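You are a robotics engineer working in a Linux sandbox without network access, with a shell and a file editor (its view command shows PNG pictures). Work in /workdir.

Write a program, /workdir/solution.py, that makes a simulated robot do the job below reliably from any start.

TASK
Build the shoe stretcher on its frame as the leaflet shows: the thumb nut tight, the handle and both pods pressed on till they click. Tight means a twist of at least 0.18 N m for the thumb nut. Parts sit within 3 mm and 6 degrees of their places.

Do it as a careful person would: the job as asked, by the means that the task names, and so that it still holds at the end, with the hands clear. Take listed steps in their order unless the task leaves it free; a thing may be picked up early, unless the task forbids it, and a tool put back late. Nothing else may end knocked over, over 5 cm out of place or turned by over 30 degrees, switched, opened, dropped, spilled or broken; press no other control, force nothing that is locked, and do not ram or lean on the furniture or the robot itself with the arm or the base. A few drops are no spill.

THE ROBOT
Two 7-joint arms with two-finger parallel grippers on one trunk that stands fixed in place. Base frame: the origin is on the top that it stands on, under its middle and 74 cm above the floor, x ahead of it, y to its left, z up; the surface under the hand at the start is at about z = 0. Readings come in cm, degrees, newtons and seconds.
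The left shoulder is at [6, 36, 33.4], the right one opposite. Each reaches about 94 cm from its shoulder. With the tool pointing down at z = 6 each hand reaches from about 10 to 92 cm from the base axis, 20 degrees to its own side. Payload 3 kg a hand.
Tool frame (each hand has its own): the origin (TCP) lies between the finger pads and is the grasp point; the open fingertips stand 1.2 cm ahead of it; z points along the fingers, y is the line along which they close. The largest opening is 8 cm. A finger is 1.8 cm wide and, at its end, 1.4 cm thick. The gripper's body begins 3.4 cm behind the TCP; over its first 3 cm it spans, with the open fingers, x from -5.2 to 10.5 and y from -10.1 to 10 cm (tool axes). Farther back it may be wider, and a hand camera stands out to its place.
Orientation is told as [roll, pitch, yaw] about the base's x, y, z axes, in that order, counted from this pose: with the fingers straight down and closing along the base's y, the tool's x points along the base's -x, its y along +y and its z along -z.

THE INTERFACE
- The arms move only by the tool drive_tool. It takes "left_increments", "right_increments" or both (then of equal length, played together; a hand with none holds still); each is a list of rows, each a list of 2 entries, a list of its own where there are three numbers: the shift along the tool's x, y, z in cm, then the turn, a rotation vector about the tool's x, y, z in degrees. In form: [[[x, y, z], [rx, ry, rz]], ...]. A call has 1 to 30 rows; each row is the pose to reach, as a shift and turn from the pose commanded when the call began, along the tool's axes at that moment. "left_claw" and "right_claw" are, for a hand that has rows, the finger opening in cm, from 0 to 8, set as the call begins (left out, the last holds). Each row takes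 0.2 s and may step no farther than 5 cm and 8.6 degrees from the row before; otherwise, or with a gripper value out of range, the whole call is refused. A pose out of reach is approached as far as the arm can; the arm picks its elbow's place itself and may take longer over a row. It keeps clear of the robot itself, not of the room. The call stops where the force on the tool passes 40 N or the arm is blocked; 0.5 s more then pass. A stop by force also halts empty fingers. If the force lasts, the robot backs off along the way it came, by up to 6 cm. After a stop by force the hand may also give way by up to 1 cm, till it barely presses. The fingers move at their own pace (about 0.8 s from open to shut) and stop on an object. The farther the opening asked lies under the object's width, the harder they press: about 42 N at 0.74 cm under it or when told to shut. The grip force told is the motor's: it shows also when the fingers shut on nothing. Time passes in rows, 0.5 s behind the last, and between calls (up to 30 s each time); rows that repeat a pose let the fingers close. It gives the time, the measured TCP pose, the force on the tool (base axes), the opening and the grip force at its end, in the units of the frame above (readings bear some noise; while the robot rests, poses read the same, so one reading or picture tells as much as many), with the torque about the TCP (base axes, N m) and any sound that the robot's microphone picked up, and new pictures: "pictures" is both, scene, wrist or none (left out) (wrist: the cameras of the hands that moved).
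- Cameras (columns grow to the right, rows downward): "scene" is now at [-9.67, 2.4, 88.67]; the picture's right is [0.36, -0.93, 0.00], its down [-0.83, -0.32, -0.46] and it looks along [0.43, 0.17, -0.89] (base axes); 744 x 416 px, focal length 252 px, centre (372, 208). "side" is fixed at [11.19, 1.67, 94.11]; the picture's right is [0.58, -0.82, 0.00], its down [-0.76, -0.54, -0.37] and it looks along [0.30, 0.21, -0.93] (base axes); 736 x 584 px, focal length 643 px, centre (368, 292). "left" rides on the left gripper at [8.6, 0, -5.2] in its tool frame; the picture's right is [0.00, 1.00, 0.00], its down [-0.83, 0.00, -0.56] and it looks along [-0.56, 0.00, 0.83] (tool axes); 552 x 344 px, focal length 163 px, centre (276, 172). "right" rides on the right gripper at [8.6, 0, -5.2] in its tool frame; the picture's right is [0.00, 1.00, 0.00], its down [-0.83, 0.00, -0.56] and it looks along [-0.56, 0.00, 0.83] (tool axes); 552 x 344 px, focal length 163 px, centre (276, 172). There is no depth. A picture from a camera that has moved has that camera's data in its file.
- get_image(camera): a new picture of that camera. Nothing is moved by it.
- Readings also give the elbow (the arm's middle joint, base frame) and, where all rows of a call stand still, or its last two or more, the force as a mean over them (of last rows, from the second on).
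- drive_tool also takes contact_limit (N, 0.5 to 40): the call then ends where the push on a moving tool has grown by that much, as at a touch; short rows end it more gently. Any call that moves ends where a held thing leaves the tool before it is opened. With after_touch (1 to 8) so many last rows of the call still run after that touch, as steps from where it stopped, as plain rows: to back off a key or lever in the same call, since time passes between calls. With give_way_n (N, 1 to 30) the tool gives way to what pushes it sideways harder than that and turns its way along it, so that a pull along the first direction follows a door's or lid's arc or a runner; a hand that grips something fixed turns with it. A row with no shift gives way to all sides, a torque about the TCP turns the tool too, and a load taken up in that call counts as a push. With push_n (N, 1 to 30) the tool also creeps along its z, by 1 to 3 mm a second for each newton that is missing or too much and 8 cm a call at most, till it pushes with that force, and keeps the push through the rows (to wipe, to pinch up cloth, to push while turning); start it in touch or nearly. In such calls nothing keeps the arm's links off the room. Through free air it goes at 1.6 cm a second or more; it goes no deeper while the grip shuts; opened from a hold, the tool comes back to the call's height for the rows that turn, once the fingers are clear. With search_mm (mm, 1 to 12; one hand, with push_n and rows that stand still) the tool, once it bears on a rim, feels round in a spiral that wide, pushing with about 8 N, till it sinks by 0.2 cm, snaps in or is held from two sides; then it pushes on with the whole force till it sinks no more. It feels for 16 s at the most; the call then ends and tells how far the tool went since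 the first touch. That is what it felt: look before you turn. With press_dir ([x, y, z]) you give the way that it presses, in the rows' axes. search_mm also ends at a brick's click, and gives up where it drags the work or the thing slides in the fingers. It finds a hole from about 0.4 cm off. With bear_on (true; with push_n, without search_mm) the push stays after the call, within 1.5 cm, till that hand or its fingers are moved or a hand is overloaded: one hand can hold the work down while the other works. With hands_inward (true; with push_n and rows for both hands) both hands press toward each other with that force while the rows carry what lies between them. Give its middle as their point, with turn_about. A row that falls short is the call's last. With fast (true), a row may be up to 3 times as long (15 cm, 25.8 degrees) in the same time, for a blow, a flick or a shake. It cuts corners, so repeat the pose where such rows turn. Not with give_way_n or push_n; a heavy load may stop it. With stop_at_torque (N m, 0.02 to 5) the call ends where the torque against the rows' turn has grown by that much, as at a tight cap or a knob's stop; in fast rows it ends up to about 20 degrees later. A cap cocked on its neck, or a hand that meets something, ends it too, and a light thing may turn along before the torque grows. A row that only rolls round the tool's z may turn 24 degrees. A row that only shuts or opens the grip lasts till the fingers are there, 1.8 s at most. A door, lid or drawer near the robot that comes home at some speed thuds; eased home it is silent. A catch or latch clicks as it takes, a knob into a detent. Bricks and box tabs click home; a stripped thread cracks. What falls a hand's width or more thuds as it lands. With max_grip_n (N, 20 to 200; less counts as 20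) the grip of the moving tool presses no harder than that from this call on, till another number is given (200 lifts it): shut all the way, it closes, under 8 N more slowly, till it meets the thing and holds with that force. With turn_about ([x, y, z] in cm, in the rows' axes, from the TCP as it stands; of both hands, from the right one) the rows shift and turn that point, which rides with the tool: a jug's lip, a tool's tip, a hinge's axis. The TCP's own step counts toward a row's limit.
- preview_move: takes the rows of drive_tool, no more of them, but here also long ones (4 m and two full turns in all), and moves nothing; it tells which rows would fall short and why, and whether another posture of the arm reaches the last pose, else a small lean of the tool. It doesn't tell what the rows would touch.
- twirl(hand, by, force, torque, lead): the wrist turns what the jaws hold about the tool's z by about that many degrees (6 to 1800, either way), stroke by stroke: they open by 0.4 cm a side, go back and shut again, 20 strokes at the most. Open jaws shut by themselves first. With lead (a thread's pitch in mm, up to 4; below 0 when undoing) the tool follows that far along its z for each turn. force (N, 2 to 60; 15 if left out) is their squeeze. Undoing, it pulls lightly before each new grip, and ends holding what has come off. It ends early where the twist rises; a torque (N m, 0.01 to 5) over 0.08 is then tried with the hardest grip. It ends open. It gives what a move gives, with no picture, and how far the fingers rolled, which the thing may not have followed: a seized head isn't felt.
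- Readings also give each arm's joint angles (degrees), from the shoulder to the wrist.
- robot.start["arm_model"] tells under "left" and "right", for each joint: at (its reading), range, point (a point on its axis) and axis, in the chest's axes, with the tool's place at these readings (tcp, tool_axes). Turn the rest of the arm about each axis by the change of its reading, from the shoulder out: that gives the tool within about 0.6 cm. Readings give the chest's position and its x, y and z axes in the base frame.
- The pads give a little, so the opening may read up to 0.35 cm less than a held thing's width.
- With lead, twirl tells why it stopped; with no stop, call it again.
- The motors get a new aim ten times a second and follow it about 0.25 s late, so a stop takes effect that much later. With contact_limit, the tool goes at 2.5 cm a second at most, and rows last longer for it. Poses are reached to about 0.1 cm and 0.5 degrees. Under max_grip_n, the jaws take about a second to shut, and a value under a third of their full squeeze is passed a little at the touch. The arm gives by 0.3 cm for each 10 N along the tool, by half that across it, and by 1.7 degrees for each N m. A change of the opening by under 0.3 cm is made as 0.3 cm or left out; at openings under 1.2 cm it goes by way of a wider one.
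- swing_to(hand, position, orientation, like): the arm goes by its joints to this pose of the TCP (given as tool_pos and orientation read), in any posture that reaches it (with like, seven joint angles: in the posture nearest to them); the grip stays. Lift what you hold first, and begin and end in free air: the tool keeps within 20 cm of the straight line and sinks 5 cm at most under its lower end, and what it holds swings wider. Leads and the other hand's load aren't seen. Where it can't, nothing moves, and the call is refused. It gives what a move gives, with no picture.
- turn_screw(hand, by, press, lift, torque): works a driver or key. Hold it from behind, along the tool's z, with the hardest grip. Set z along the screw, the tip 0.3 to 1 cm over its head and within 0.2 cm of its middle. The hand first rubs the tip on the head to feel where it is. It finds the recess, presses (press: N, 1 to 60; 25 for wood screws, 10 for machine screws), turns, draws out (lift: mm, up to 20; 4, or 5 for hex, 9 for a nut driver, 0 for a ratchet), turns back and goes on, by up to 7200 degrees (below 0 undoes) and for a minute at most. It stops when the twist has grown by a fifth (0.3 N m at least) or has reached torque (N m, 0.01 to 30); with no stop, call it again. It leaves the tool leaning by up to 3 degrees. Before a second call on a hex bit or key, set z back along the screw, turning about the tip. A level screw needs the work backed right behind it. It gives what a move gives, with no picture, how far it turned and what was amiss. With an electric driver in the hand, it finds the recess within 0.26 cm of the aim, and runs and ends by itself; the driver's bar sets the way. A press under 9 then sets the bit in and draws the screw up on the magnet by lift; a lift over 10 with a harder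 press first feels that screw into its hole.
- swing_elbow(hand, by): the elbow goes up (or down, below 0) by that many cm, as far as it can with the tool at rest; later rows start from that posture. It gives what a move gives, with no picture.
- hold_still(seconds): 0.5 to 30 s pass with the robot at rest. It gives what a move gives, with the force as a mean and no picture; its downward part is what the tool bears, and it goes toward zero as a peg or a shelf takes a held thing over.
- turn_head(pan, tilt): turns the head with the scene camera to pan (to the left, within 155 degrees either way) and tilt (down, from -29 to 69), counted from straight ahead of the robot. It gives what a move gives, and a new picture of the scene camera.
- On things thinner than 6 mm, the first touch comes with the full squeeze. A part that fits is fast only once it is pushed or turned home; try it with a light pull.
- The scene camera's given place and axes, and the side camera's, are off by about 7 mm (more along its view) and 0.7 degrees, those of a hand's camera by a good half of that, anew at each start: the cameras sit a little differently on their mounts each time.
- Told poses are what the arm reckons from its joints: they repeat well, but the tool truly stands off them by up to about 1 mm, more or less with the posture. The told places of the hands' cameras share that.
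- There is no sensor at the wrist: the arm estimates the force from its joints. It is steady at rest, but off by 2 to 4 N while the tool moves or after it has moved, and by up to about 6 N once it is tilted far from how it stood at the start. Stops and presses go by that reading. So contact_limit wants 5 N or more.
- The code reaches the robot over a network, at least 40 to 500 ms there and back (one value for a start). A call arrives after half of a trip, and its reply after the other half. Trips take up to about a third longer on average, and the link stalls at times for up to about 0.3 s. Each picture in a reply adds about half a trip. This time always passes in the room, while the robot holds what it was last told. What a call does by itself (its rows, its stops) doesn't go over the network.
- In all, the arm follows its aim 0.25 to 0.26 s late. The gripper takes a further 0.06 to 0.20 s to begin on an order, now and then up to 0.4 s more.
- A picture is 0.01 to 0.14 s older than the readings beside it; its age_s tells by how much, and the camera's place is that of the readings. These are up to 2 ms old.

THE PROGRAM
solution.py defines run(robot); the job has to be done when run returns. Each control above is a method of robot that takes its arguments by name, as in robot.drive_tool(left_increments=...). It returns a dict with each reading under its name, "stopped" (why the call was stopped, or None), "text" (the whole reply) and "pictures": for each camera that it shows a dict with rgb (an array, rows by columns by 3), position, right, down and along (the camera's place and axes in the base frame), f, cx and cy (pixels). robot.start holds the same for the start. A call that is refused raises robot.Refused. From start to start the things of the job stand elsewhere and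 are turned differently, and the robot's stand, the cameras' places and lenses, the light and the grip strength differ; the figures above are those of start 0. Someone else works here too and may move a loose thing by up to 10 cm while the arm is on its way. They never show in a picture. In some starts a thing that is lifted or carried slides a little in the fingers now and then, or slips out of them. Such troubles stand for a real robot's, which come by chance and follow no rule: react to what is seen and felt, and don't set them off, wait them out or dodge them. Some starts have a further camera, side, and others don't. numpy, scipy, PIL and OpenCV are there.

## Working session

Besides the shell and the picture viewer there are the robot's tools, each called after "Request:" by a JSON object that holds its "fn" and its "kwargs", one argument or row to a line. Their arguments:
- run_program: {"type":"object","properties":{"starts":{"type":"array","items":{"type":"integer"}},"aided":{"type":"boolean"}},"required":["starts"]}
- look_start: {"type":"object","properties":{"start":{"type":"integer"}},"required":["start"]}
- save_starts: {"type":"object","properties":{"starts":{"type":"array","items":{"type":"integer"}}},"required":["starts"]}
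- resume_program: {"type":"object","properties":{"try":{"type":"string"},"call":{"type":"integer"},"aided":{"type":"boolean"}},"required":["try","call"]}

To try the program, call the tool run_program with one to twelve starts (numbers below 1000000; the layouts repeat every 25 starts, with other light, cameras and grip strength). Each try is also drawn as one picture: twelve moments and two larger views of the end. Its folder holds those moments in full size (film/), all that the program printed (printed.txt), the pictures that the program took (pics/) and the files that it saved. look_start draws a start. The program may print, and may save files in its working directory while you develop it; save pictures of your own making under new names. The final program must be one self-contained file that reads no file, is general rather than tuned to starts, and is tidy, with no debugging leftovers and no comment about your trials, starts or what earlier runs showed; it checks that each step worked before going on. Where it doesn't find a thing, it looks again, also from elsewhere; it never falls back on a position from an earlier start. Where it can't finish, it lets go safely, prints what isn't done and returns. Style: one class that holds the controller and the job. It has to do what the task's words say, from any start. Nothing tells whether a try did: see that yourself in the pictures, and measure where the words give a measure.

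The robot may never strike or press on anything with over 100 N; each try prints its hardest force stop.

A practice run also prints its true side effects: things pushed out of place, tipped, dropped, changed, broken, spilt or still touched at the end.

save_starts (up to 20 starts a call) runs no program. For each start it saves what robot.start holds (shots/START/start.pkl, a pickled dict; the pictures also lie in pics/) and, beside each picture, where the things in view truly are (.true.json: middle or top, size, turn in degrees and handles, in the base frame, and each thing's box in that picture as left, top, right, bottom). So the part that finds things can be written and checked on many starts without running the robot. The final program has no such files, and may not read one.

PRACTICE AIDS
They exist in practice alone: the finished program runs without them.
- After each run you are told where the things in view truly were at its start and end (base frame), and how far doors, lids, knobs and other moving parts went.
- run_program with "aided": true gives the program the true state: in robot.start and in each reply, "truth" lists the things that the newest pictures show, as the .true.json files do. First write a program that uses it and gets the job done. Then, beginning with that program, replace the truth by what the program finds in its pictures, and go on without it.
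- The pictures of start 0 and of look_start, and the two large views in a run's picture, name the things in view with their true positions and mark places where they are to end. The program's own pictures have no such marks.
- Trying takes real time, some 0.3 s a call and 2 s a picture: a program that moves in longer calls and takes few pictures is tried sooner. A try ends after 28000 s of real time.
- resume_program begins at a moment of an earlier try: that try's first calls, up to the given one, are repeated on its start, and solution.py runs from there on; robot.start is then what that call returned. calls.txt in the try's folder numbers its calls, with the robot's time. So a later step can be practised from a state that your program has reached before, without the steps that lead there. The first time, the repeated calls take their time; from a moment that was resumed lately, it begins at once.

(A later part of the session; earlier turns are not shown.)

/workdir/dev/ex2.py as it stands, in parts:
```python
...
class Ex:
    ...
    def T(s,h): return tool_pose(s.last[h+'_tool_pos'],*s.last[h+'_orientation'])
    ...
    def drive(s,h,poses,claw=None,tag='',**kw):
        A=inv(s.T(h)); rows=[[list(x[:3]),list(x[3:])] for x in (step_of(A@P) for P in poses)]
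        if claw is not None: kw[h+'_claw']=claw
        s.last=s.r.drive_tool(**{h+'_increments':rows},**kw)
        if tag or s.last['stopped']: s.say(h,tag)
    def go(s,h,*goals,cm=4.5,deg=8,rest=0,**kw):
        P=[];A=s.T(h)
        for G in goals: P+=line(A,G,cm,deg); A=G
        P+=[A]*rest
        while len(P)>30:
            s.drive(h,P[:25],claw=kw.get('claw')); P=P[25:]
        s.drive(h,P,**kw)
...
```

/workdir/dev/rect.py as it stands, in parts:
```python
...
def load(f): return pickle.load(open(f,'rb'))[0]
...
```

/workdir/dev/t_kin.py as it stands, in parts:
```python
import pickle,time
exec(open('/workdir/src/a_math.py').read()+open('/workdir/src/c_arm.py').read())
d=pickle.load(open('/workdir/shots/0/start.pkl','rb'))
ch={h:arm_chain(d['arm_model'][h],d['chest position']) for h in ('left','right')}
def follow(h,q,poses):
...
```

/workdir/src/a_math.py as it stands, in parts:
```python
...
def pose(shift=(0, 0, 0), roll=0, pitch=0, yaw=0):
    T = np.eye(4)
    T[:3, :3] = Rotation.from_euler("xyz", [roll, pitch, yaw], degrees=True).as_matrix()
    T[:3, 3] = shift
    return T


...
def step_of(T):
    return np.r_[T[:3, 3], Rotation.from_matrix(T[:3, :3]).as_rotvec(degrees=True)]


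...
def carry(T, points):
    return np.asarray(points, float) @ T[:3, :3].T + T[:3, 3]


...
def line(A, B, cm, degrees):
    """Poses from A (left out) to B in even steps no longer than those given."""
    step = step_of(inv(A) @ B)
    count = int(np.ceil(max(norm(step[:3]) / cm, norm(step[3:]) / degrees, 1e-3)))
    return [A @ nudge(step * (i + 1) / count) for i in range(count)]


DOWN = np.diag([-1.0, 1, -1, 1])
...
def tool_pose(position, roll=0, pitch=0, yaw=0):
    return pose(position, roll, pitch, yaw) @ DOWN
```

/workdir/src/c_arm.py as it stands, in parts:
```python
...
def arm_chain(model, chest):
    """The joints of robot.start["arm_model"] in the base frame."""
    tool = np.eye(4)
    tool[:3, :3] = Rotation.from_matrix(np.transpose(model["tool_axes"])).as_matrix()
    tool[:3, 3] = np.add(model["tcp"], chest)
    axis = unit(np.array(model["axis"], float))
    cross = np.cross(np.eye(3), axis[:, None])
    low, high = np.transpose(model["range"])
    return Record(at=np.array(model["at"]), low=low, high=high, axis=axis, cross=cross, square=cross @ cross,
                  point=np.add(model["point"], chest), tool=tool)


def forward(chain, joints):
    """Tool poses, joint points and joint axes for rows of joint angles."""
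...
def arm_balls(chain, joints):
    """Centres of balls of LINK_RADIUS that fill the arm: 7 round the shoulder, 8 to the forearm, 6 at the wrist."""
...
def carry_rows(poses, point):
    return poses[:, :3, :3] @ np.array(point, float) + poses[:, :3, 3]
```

```bash
cd /workdir && cut -c1-200 runs/016_start0/printed.txt | head -8; sed -n 112,135p runs/016_start0/calls.txt | tr '\n' ';'
```

```text
   TRUE white bunion pod [42.1, 32.7, 0.8] -110.0 90 [0.0, 1.6]
   TRUE white bunion pod [42.1, 32.7, 0.8] -110.0 90 [0.0, 1.6]
 166.9 right [41.76, 31.59, 2.59] [0.1, -9.7, 70.0] F [0.3, 0.6, 2.1] M [-0.23, 0.18, 0.05] open 3.0 0.0 stopped in row 2 (right hand): the force on the tool passed its limit at 40 N (the reading 
at 168.1 right [41.76, 31.6, 2.25] [0.1, -7.9, 70.0] F [1.1, -5.5, 15.1] M [-1.25, 0.82, 0.1] open 3.0 0.1  
grip 170.0 right [41.91, 31.73, 2.74] [-0.3, -10.3, 69.9] F [-0.9, -1.1, 4.0] M [-0.12, 0.06, -0.03] open 0.0 32.1 stopped in row 1 (right hand): the held thing left the tool; the commanded pose is no
lifted 171.2 right [41.72, 31.54, 10.32] [0.1, -10.2, 69.9] F [0.9, -1.1, -0.7] M [0.05, 0.24, 0.2] open 0.0 32.6  
   TRUE white bunion pod [42.5, 32.7, 0.8] -20.0 90 [-0.3, 1.9]
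swing 177.0 right [38.94, 3.79, 17.54] [-0.4, -79.9, 90.3] F [1.1, 1.3, 1.2] M [-0.5, 0.19, 0.74] open 0.0 32.4  
112 134.1 s drive_tool;113 135.7 s drive_tool;114 136.9 s drive_tool;115 138.3 s drive_tool;116 139.7 s drive_tool;117 140.9 s drive_tool;118 141.2 s get_image;119 141.6 s get_image;120 142.1 s get_image;121 143.5 s drive_tool;122 144.7 s drive_tool;123 145.0 s get_image;124 148.8 s drive_tool;125 149.1 s get_image;126 149.5 s get_image;127 151.1 s drive_tool;128 152.3 s drive_tool;129 152.6 s get_image;130 153.1 s get_image;131 156.9 s drive_tool;132 157.2 s get_image;133 162.0 s drive_tool;134 163.9 s drive_tool;135 164.2 s get_image;
```

View /workdir/runs/016_start0/film.png

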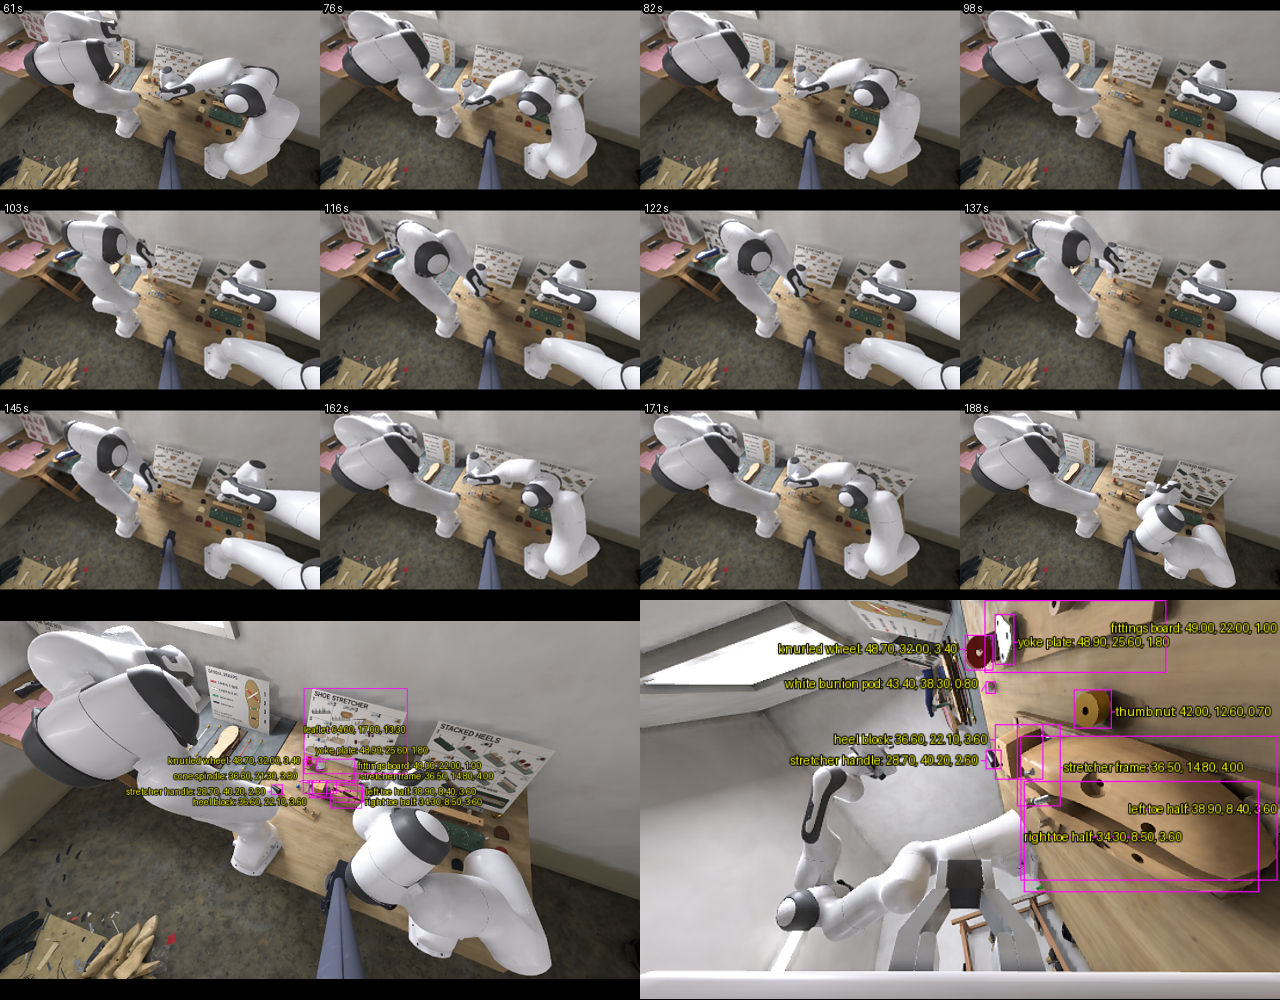

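```bash
cd /workdir
cat > /tmp/job.py <<'E'
def run(robot):
    e=Ex(robot); rng=np.random.default_rng(1); log=[]
    e.go('right',tool_pose((45,-45,32),yaw=0))
    h='left'; e.go(h,tool_pose((42,50,25)))
    home=e.T(h); q0=e.last[h+'_joint angles']
    for k in range(70):
        a=rng.uniform(-30,60); rad=pose((6,36,0),yaw=a)
        R=pose(pitch=rng.choice([0,0,15,30,45,60]),roll=rng.choice([0,0,0,-25,25]))@pose(yaw=rng.choice([0,0,45,-45,90,-90,135,-135,180]))@DOWN
        low=carry(R,[(0,10,-3.4),(0,-10,-3.4),(10,0,-4),(-5.2,0,-4.4),(0,0,1.2)])[:,2].min()
        z=7-low+rng.choice([0,0,0,10])
        A=rad@pose((34,0,z+3))@R; B=rad@pose((6,0,z))@R
        o=Rotation.from_matrix((A@DOWN)[:3,:3]).as_euler('xyz',degrees=True)
        try: e.last=robot.swing_to(hand=h,position=list(A[:3,3]),orientation=list(o),like=[a,10,0,140,0,50,0])
        except robot.Refused as x: print('refused',str(x)[:150]); continue
        qa=e.last[h+'_joint angles']; A=e.T(h)
        P=line(A,B,1.0,8)[:30]; rows=[[list(x[:3]),list(x[3:])] for x in (step_of(inv(A)@p) for p in P)]
        pv=robot.preview_move(left_increments=rows)
        e.drive(h,line(A,B,2,8))
        why=[v for kk,v in e.last.items() if 'out of reach' in kk]
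        log.append(dict(qa=qa,A=A,B=B,q=e.last[h+'_joint angles'],T=e.T(h),why=why,pv=pv['text'],stopped=e.last['stopped']))
        e.go(h,A)
        pickle.dump(log,open('limits.pkl','wb'))
    print(log[0]['pv'],log[0]['why'])
E
cat src/a_math.py dev/ex2.py /tmp/job.py > solution.py
```

```text
(no output)
```

Request:
{"fn": "run_program", "kwargs": {
  "starts": [2]
}}

```text
start 2: the program ran to its end; ended at 649 s after 279 calls; force stops 21, the hardest at 57 N; side effects: none; picture: runs/017_start2/film.png
truly, at the start (base frame, cm): left toe half middle [44.9, -10.6, 2.2], turned -79.0 degrees; right toe half middle [21.5, -8.0, 2.2], turned -98.0 degrees; heel block middle [48.1, 39.9, 2.2], turned 6.0 degrees; cone spindle middle [24.1, 20.3, 2.6], turned 87.0 degrees; knurled wheel middle [45.2, 29.8, 3.4], turned 97.0 degrees; yoke plate middle [45.9, 23.5, 1.8], turned -83.0 degrees; thumb nut middle [28.9, 1.8, 0.7], turned -125.0 degrees; stretcher handle middle [24.8, 34.0, 2.6], turned 87.0 degrees; white bunion pod middle [27.6, 20.5, 0.8], turned -11.0 degrees; blue bunion pod middle [31.3, -8.0, 0.8], turned 84.0 degrees; leaflet middle [64.6, 12.0, 13.3], turned -90.0 degrees; green strap end middle [33.7, 56.6, 0.6], turned -90.0 degrees; green strap middle [43.5, 56.5, 0.4]; stretcher frame middle [36.5, 9.8, 4.0], turned -90.0 degrees; fittings board middle [46.4, 19.9, 1.0], turned -83.0 degrees; red strap end middle [35.6, 62.6, 0.6], turned -90.0 degrees
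truly, at the end (base frame, cm): left toe half middle [45.8, -18.4, 2.2], turned -39.0 degrees; right toe half middle [21.5, -8.0, 2.2], turned -98.0 degrees; heel block middle [44.3, 14.0, 2.2], turned 16.0 degrees; cone spindle middle [20.2, 17.1, 2.6], turned 64.0 degrees; knurled wheel middle [42.9, 23.9, 0.7], turned 64.0 degrees; yoke plate middle [43.5, 5.4, 1.3], turned -90.0 degrees; thumb nut middle [28.9, 1.8, 0.7], turned -125.0 degrees; stretcher handle middle [20.6, 30.7, 2.6], turned 68.0 degrees; white bunion pod middle [27.6, 20.5, 0.8], turned -11.0 degrees; blue bunion pod middle [31.3, -8.0, 0.8], turned 84.0 degrees; spindle rest middle [20.3, 20.5, 1.2], turned -92.0 degrees; green strap middle [43.5, 56.5, 0.4]; green strap end middle [33.7, 56.6, 0.6], turned -90.0 degrees; stretcher frame middle [32.6, 8.3, 4.3], turned -63.0 degrees; green strap end middle [53.3, 56.6, 0.6], turned -90.0 degrees; wooden caul middle [46.2, -43.0, 1.8], turned -90.0 degrees
 40.2 left [30.16, 19.05, 11.67] [-65.7, -28.8, -97.3] F [-2.1, -2.7, 2.0] M [-0.06, -0.35, 0.03] open 8.0 0.1 stopped in row 2 (left hand): the force on the tool passed its limit at 49 N (the readings 
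 43.9 left [30.14, 19.25, 11.95] [-65.2, -26.0, -99.6] F [-1.4, -4.6, 3.8] M [0.01, -0.54, -0.22] open 8.0 0.2 stopped in row 3 (left hand): the force on the tool passed its limit at 44 N (the readings 
 50.0 left [28.6, 19.28, 12.54] [-59.3, -15.7, -97.0] F [-2.2, -6.6, -1.4] M [-0.25, -0.02, -0.46] open 8.0 0.1 stopped in row 4 (left hand): the force on the tool passed its limit at 44 N (the readings 
 54.5 left [28.56, 19.49, 12.24] [-57.6, -14.5, -96.6] F [-3.1, -9.4, 1.5] M [-0.41, -0.12, -0.66] open 8.0 0.0 stopped in row 4 (left hand): the force on the tool passed its limit at 41 N (the readings 
 100.3 left [20.35, 24.67, 9.97] [-91.3, 23.3, -106.5] F [-2.0, -1.9, 0.4] M [0.09, -0.13, -0.17] open 8.0 0.1 stopped in row 6 (left hand): the force on the tool passed its limit at 40 N (the readings 
 341.2 left [31.44, 39.87, 8.01] [-70.0, -12.9, -97.0] F [-2.2, -1.7, 0.8] M [0.11, -0.34, -0.02] open 8.0 0.1 stopped in row 3 (left hand): the force on the tool passed its limit at 40 N (the readings 
 394.1 left [27.91, 35.85, 5.71] [-54.1, -2.9, -39.5] F [-2.8, -1.2, -0.2] M [0.13, -0.29, 0.32] open 8.0 0.1 stopped in row 3 (left hand): the force on the tool passed its limit at 40 N (the readings 
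refused it found no way there; nothing moved
left hand would fall short: row 23, 24, 25, 26, 27, 28, 29 (row 23: the arm would meet the robot's body; short by 0.6 cm and 0.0 degrees; no clear posture reaches the last pose from here) ["row 12 (row 12: the arm would meet the robot's body; short by 0.8 cm and 0.0 degrees)"]
```

```bash
cd /workdir && cat > /tmp/a.py <<'E'
exec(open('src/a_math.py').read()); exec(open('src/c_arm.py').read())
import pickle
log=pickle.load(open('runs/017_start2/limits.pkl','rb')); S=pickle.load(open('shots/2/start.pkl','rb'))
ch=arm_chain(S['arm_model']['left'],S['chest position']); print(ch.low,ch.high)
np.set_printoptions(precision=0,suppress=True,linewidth=200)
for l in log:
    q=np.array([l['q']]); T,p,a=forward(ch,q); b=arm_balls(ch,q)[0]
    d=norm(b[:5,None]-b[None,9:],axis=2); i,j=np.unravel_index(d.argmin(),d.shape)
    w=l['why'][0] if l['why'] else ''
    print(q[0],'r%.0f z%.0f'%(norm(T[0,:2,3]-[6,36]),T[0,2,3]),'d%.1f'%d.min(),i,j+9,'low%.0f'%b[5:,2].min(),w[w.find(':')+2:][:45],'STOP' if l['stopped'] else '','| dq',abs(np.array(l['qa'])[[2,4]]))
E
python /tmp/a.py
```

```text
[-164.  -99. -164.    6. -164.  -33. -209.] [164.  99. 164. 174. 164. 179. 119.]
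[ 13.  -2. -13. 172. -16.  59.  20.] r12 z9 d11.7 1 21 low11 the arm would meet the robot's body; short by  | dq [16. 14.]
[  -8.  -21.  -64.  174.  -52.   24. -101.] r28 z11 d15.7 4 15 low17 the arm would meet the robot's body; short by  | dq [90. 67.]
[-102.  -51.   86.  174.   81.   52. -139.] r26 z10 d9.4 3 12 low16 joint 4 at its end (1 is at the shoulder); sh  | dq [67. 30.]
[-92.  72.  77. 160. -39.  99. -88.] r14 z14 d17.1 3 19 low11 the arm would meet the robot's body; short by  | dq [79. 29.]
[-52.  58.  66. 135. -15.  87. -71.] r29 z12 d28.6 3 19 low9  STOP | dq [64. 15.]
[-50.  55.  65. 134. -15.  88. -71.] r29 z12 d28.5 3 19 low10  STOP | dq [64. 15.]
[-43.  32.  62. 142.  -1.  78. -76.] r28 z13 d26.2 3 19 low11  STOP | dq [63. 14.]
[-42.  28.  61. 144.   1.  76. -77.] r28 z12 d26.1 3 19 low11  STOP | dq [55.  5.]
[ -86.   30.  108.  173.  -46.   64. -115.] r16 z10 d15.4 3 15 low12 the arm would meet the robot's body; short by  | dq [55.  5.]
[ 18. -38. -16. 174.  -6.  88.  52.] r12 z20 d13.3 4 20 low22 the arm would meet the robot's body; short by  | dq [28.  1.]
[-73. -51.  86. 174.  81.  51. -94.] r26 z10 d9.4 3 12 low16 joint 4 at its end (1 is at the shoulder); sh  | dq [37. 12.]
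[  64.   75. -116.  168.   59.  109.   72.] r21 z20 d12.9 4 20 low24 the arm would meet the robot's body; short by  | dq [106.  64.]
[-15.  24.  39. 154.  -9.  83. -79.] r13 z10 d18.4 1 19 low6 the arm would meet the robot's body; short by  | dq [20. 11.]
[-43. -70.  56. 174.  54. 102.  77.] r18 z20 d11.0 3 20 low23 the arm would meet the robot's body; short by  | dq [74. 64.]
[ -8. -38. -18. 174.  -7.  88. -36.] r12 z20 d12.0 4 21 low22 joint 4 at its end (1 is at the shoulder); sh  | dq [4. 0.]
[-140.   85.  108.  171.  -36.  117. -124.] r10 z22 d11.3 3 19 low21 the arm would meet the robot's body; short by  | dq [101.  44.]
[-11. -98. 112. 174.  76. 110. -37.] r13 z9 d9.8 3 13 low12 joint 2, 4 at its end (1 is at the shoulder);  | dq [18. 26.]
[-50. -32.  11. 169.   2. 103.  85.] r9 z24 d13.0 3 20 low23 the arm would meet the robot's body; short by  | dq [57.  6.]
[-40. -88.  68. 174.  56. 101. -48.] r19 z20 d11.1 3 21 low26 the arm would meet the robot's body; short by  | dq [12.  4.]
[ 12.  -6. -44. 169. -14.  79.  60.] r10 z14 d13.6 1 21 low12 the arm would meet the robot's body; short by  | dq [43.  5.]
[-100.   81.   77.  158.  -50.  113.  -77.] r13 z12 d17.3 3 19 low11 the arm would meet the robot's body; short by  | dq [82. 42.]
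[  29.  -23.  -61.  174.  -55.   55. -128.] r21 z10 d15.9 4 15 low13 the arm would meet the robot's body; short by  | dq [76. 41.]
[ -49.  -54.   47.  174.   28.  106. -176.] r9 z22 d12.1 3 19 low21 the arm would meet the robot's body; short by  | dq [94. 23.]
[ 31.  26. -75. 167.  25.  74. -23.] r11 z10 d12.7 1 21 low13 the arm would meet the robot's body; short by  | dq [58. 24.]
[-35. -15. -17. 172.  -4.  67. -86.] r14 z13 d14.7 2 19 low13 the arm would meet the robot's body; short by  | dq [16.  2.]
[-43. -76.  61. 174.  58. 108.  28.] r18 z19 d10.9 3 20 low24 the arm would meet the robot's body; short by  | dq [40. 35.]
[104.  98. -71. 174.  80.  97. -33.] r19 z10 d9.6 4 13 low13 joint 2, 4 at its end (1 is at the shoulder);  | dq [39. 30.]
[-98.  58.  78. 162. -44.  86. -72.] r15 z10 d17.0 1 19 low10 the arm would meet the robot's body; short by  | dq [58. 30.]
[ 71. -51. -70. 174. -52.  87. -84.] r15 z14 d14.0 4 19 low16 joint 4 at its end (1 is at the shoulder); sh  | dq [56. 29.]
[-42. -73.  92. 174.  90.  73.  85.] r26 z10 d9.3 3 13 low16 joint 4 at its end (1 is at the shoulder); sh  | dq [91. 78.]
[-50. -15.  20. 172.   5.  67. -94.] r14 z13 d14.9 2 19 low13 the arm would meet the robot's body; short by  | dq [21.  3.]
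[ 85. -34. -73. 174. -40.  60. 119.] r17 z10 d15.1 4 15 low13 joint 4, 7 at its end (1 is at the shoulder);  | dq [23.  2.]
[-58. -60.  84. 173.  76.  90.  69.] r20 z10 d10.1 3 12 low13 the arm would meet the robot's body; short by  | dq [91. 76.]
[-116.  -74.   96.  174.   75.  106.  -67.] r13 z9 d9.4 3 12 low12 the arm would meet the robot's body; short by  | dq [40. 31.]
[-129.  -98.   67.  174.   75.  125.  -72.] r22 z20 d10.6 3 12 low24 joint 2, 4 at its end (1 is at the shoulder);  | dq [58. 10.]
[-103.   71.   78.  159.  -46.  106.  -82.] r13 z12 d17.4 3 19 low11 the arm would meet the robot's body; short by  | dq [78. 39.]
[-63.  50.  54. 131. -31. 101. -76.] r26 z8 d30.6 1 19 low5  STOP | dq [60. 38.]
[  -4.  -44.   34.  174.   10.  106. -198.] r6 z24 d10.9 3 20 low21   | dq [96. 31.]
[  0.  -6. -35. 174.  -4.  56.   3.] r13 z8 d12.1 1 21 low13 joint 4 at its end (1 is at the shoulder); sh  | dq [32.  9.]
[  94.   71.  -90.  174.   82.   99. -158.] r19 z9 d9.3 4 12 low12 joint 4 at its end (1 is at the shoulder); sh  | dq [98. 20.]
[ 106.   34.  -82.  174.   39.   64. -190.] r11 z8 d11.1 4 12 low7 the arm would meet the robot's body; short by  | dq [64. 64.]
[  89.   43.  -85.  171.   68.   76. -127.] r17 z7 d11.1 4 12 low9 the arm would meet the robot's body; short by  | dq [66. 63.]
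[  94.   36.  -88.  174.   68.   69. -116.] r16 z7 d9.7 4 12 low9 the arm would meet the robot's body; short by  | dq [64. 59.]
[  62.   26.  -64.  161.   34.   77. -152.] r15 z8 d16.9 1 19 low7 the arm would meet the robot's body; short by  | dq [63. 56.]
[-43. -25. -38. 170.  -1.  92.   3.] r10 z20 d11.2 4 21 low22 the arm would meet the robot's body; short by  | dq [65. 28.]
[-14. -39. -28. 172. -11.  89. -32.] r12 z20 d11.5 4 21 low22 the arm would meet the robot's body; short by  | dq [32.  1.]
[ -89.  -74.   92.  174.   78.   83. -138.] r20 z10 d9.4 3 12 low15 joint 4 at its end (1 is at the shoulder); sh  | dq [53.  2.]
[108.  75. -84. 174.  71.  94.  -4.] r15 z9 d9.5 4 12 low13 the arm would meet the robot's body; short by  | dq [33.  5.]
[ 87.  63. -95. 174.  90.  87. 107.] r24 z10 d9.2 4 12 low14 joint 4 at its end (1 is at the shoulder); sh  | dq [90. 89.]
[  21.  -47.  -83.  174.  -43.   82. -144.] r11 z12 d15.0 4 15 low11 the arm would meet the robot's body; short by  | dq [95. 49.]
[ 67.  87. -84. 174.  84.  96.  85.] r20 z10 d9.3 4 13 low14 joint 4 at its end (1 is at the shoulder); sh  | dq [88. 72.]
[  15.  -49.  -84.  173.  -44.   83. -143.] r11 z12 d15.3 4 15 low11 the arm would meet the robot's body; short by  | dq [93. 53.]
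[ -96.   80.   81.  162.  -47.  114. -121.] r11 z14 d18.4 1 19 low11 the arm would meet the robot's body; short by  | dq [85. 41.]
[   8.  -93.  -73.  174.  -49.  113. -126.] r13 z19 d13.8 4 19 low21 the arm would meet the robot's body; short by  | dq [80. 52.]
[ -45.  -10.    3.  170.   15.   70. -107.] r14 z13 d15.1 2 19 low13 the arm would meet the robot's body; short by  | dq [ 7. 16.]
[-44. -69.  60. 174.  58.  72.  95.] r26 z20 d12.1 3 12 low26 the arm would meet the robot's body; short by  | dq [72. 65.]
[ -81.  -15.   67.  168.   20.   84. -111.] r11 z15 d12.9 3 19 low13 the arm would meet the robot's body; short by  | dq [56.  0.]
[ -4.  -5.  -0. 174.  -0.  56.  -0.] r13 z9 d12.1 1 21 low13 joint 4 at its end (1 is at the shoulder); sh  | dq [0. 0.]
[ 58. -38. -71. 174. -51.  77. -85.] r15 z11 d15.3 4 15 low13 the arm would meet the robot's body; short by  | dq [91. 68.]
[ 67.  80. -77. 158.  49. 112.  78.] r13 z12 d17.5 4 20 low11 the arm would meet the robot's body; short by  | dq [81. 42.]
[   3.  -32.  -73.  174.  -49.   46. -102.] r23 z10 d15.3 4 15 low14 the arm would meet the robot's body; short by  | dq [93. 67.]
[-116.  -99.   71.  174.   60.  110.   -8.] r18 z20 d11.0 3 12 low25 joint 2, 4 at its end (1 is at the shoulder);  | dq [56. 25.]
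[-72. -72. 102. 171.  76.  57. 108.] r26 z10 d10.8 3 13 low14 the arm would meet the robot's body; short by  | dq [101.  74.]
[-37.  -4.  18. 168.  11.  79. -57.] r11 z14 d13.9 1 21 low12 the arm would meet the robot's body; short by  | dq [21. 12.]
[-116.   22.  100.  174.  -36.   60. -114.] r14 z8 d14.9 3 15 low10 the arm would meet the robot's body; short by  | dq [44. 18.]
[-39. -71.  91. 174.  77.  81. -48.] r21 z10 d9.4 3 12 low16 joint 4 at its end (1 is at the shoulder); sh  | dq [22.  1.]
[ -80.  -22.   66.  169.   31.   77. -122.] r14 z13 d15.0 3 19 low13 the arm would meet the robot's body; short by  | dq [61.  1.]
[-121.  -41.   76.  174.   81.   66.  -71.] r24 z10 d9.8 3 12 low14 joint 4 at its end (1 is at the shoulder); sh  | dq [51. 43.]
[ -74.  -69.   88.  174.   81.   98. -203.] r19 z10 d9.4 3 12 low12 joint 4 at its end (1 is at the shoulder); sh  | dq [82. 62.]
```

```bash
cd /workdir && cat > /tmp/a.py <<'E'
exec(open('src/a_math.py').read()); exec(open('src/c_arm.py').read())
import pickle
from scipy.optimize import least_squares
log=pickle.load(open('runs/017_start2/limits.pkl','rb')); S=pickle.load(open('shots/2/start.pkl','rb'))
ch=arm_chain(S['arm_model']['left'],S['chest position'])
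np.set_printoptions(precision=1,suppress=True,linewidth=200)
def balls(joints,x):
    tool, p, axis = forward(ch, joints)
    shoulder, upper, elbow, wrist = p[:, 1], p[:, 2], p[:, 3], p[:, 5]
    tcp, z = tool[:, :3, 3], tool[:, :3, 2]
    along=np.sign(((wrist - elbow) * axis[:, 4]).sum(1, keepdims=True)) * axis[:, 4]
    b=[shoulder - (0, 0, h) for h in (27, 21,15, 9)] + [shoulder + s * axis[:, 1] for s in (-6, 6)]
    b+=[wrist-s*along+t*axis[:,5] for s,t in ((28,0),(22,0),(15,x[0]),(8,x[1]),(0,x[2]),(0,0))]
    b+=[tcp - s * z for s in (24, 19, 14)]
    b+=[carry_rows(tool,c) for c in ((0,-7,-6.5),(0,7,-6.5),(8,0,-6),(-2,0,-7),(0,-3.5,-1),(0,3.5,-1))]
    return np.stack(b,1)
q=np.array([l['q'] for l in log]); hit=np.array([bool(l['why']) and 'body' in l['why'][0] and not l['stopped'] for l in log])
r0=np.array([8,6.5,6.5,6.5,6.5,6.5, 6,5.5,4,4,5,5, 5,5,4.5, 4,4,2.5,3.5,2.5,2.5])
for sgn in (1,-1):
    x0=np.r_[r0,2,np.array([5,7,7])*sgn]
    def gaps(x,ret=False):
        b=balls(q,x[22:]); d=norm(b[:,:6,None]-b[:,None,6:],axis=3)-x[:6,None]-x[6:21]-x[21]
        d=d.reshape(len(q),-1)
        return (d.min(1),d.argmin(1)) if ret else d.min(1)
    f=lambda x:np.r_[np.where(hit,gaps(x),np.minimum(gaps(x),0)),(x-x0)*.25]
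    r=least_squares(f,x0,loss='soft_l1'); print(r.cost,r.x); g,k=gaps(r.x,True); print(g[hit]); print([(i//15,i%15+6) for i in k[hit].tolist()]); print(g[~hit])
E
python /tmp/a.py
```

```text
8.292163608419166 [8.4 8.5 6.1 3.9 6.3 6.5 6.  5.5 4.  1.5 3.7 8.5 5.  5.  4.5 4.8 4.4 0.7 2.6 3.1 2.9 1.1 5.  4.7 5.9]
[ 0.   0.3  0.5  0.3  0.5  1.2  0.6 -0.7  0.   0.1  0.3 -0.7  0.2  0.6 -0.8 -0.6 -0.2 -1.1  0.7  0.   0.4 -0.2  0.2 -0.3 -0.  -0.3  0.6 -0.3  2.  -0.4 -0.2  0.   0.1 -0.1  0.3  0.8 -1.2 -0.   0.3
  0.1  1.4 -0.4 -0.1  0.4]
[(0, 19), (5, 11), (1, 19), (4, 11), (5, 16), (5, 16), (1, 19), (4, 16), (4, 15), (4, 16), (4, 11), (1, 19), (1, 19), (5, 11), (2, 19), (1, 19), (1, 19), (4, 16), (1, 19), (1, 19), (4, 11), (4, 11), (1, 19), (1, 19), (1, 15), (5, 11), (1, 19), (1, 20), (2, 19), (5, 11), (1, 19), (1, 19), (1, 19), (5, 11), (1, 19), (4, 11), (1, 19), (5, 11), (1, 20), (5, 11), (4, 10), (1, 19), (4, 11), (1, 19)]
[-0.2 15.7 15.7 13.8 13.6 -0.2  1.4 -0.1 -0.1  0.  -0.2 -0.1  0.3 13.  -0.6  1.5 -0.4 -0.2 -0.5 -0.4  1.4  0.2 -0.2  0.  -0.2]
7.548471072603519 [ 8.3  8.3  5.4  4.   6.8  7.   6.   5.5  4.   2.9  4.9  7.7  5.   5.   4.5  4.4  3.5  1.1  2.4  3.1  2.8  1.3 -5.  -6.6 -7. ]
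[ 0.   0.3  0.5  0.4  0.5  1.2  0.6 -0.6 -0.2  0.   0.4 -0.7  0.2  0.2 -0.5 -0.6 -0.2 -1.   0.7  0.   0.5 -0.4  0.2 -0.3  0.5 -0.3  0.6 -0.1  1.6 -0.4 -0.2 -0.   0.1 -0.2  0.3  0.9 -1.2 -0.3  0.4
 -0.   1.6 -0.3 -0.   0.4]
[(0, 19), (5, 9), (1, 19), (4, 11), (5, 16), (5, 16), (1, 19), (4, 16), (4, 15), (4, 20), (4, 11), (1, 19), (1, 19), (5, 9), (4, 15), (1, 19), (1, 19), (4, 16), (1, 19), (1, 19), (4, 11), (1, 17), (1, 19), (1, 19), (1, 15), (5, 11), (1, 19), (1, 20), (5, 17), (5, 11), (1, 19), (5, 9), (1, 19), (5, 9), (1, 19), (4, 11), (1, 19), (5, 9), (1, 20), (5, 9), (4, 11), (1, 19), (4, 11), (1, 19)]
[-0.2 15.7 15.7 13.5 13.3 -0.1  1.8 -0.5  0.  -0.3 -0.1 -0.1  0.4 13.  -0.6  1.5 -0.3 -0.1 -0.4 -0.4  1.4  0.3 -0.1  0.1 -0.1]
```

```bash
cd /workdir; ls; ls src dev runs
```

```text
dev
pics
runs
shots
solution.py
src
start0
t_truth.py
dev:
ba.py
base.py
ex2.py
g_rest.py
g_toe.py
geo.py
gfit.py
m.py
rect.py
t_kin.py
toe.pk
toe2.pk
tri.py

runs:
003_start6
004_start0
005_start0
007_start0
008_start20
009_start0
010_start0
011_start0
012_start0
013_start0
014_start0
015_start0
016_start0
017_start2

src:
a_math.py
c_arm.py
```

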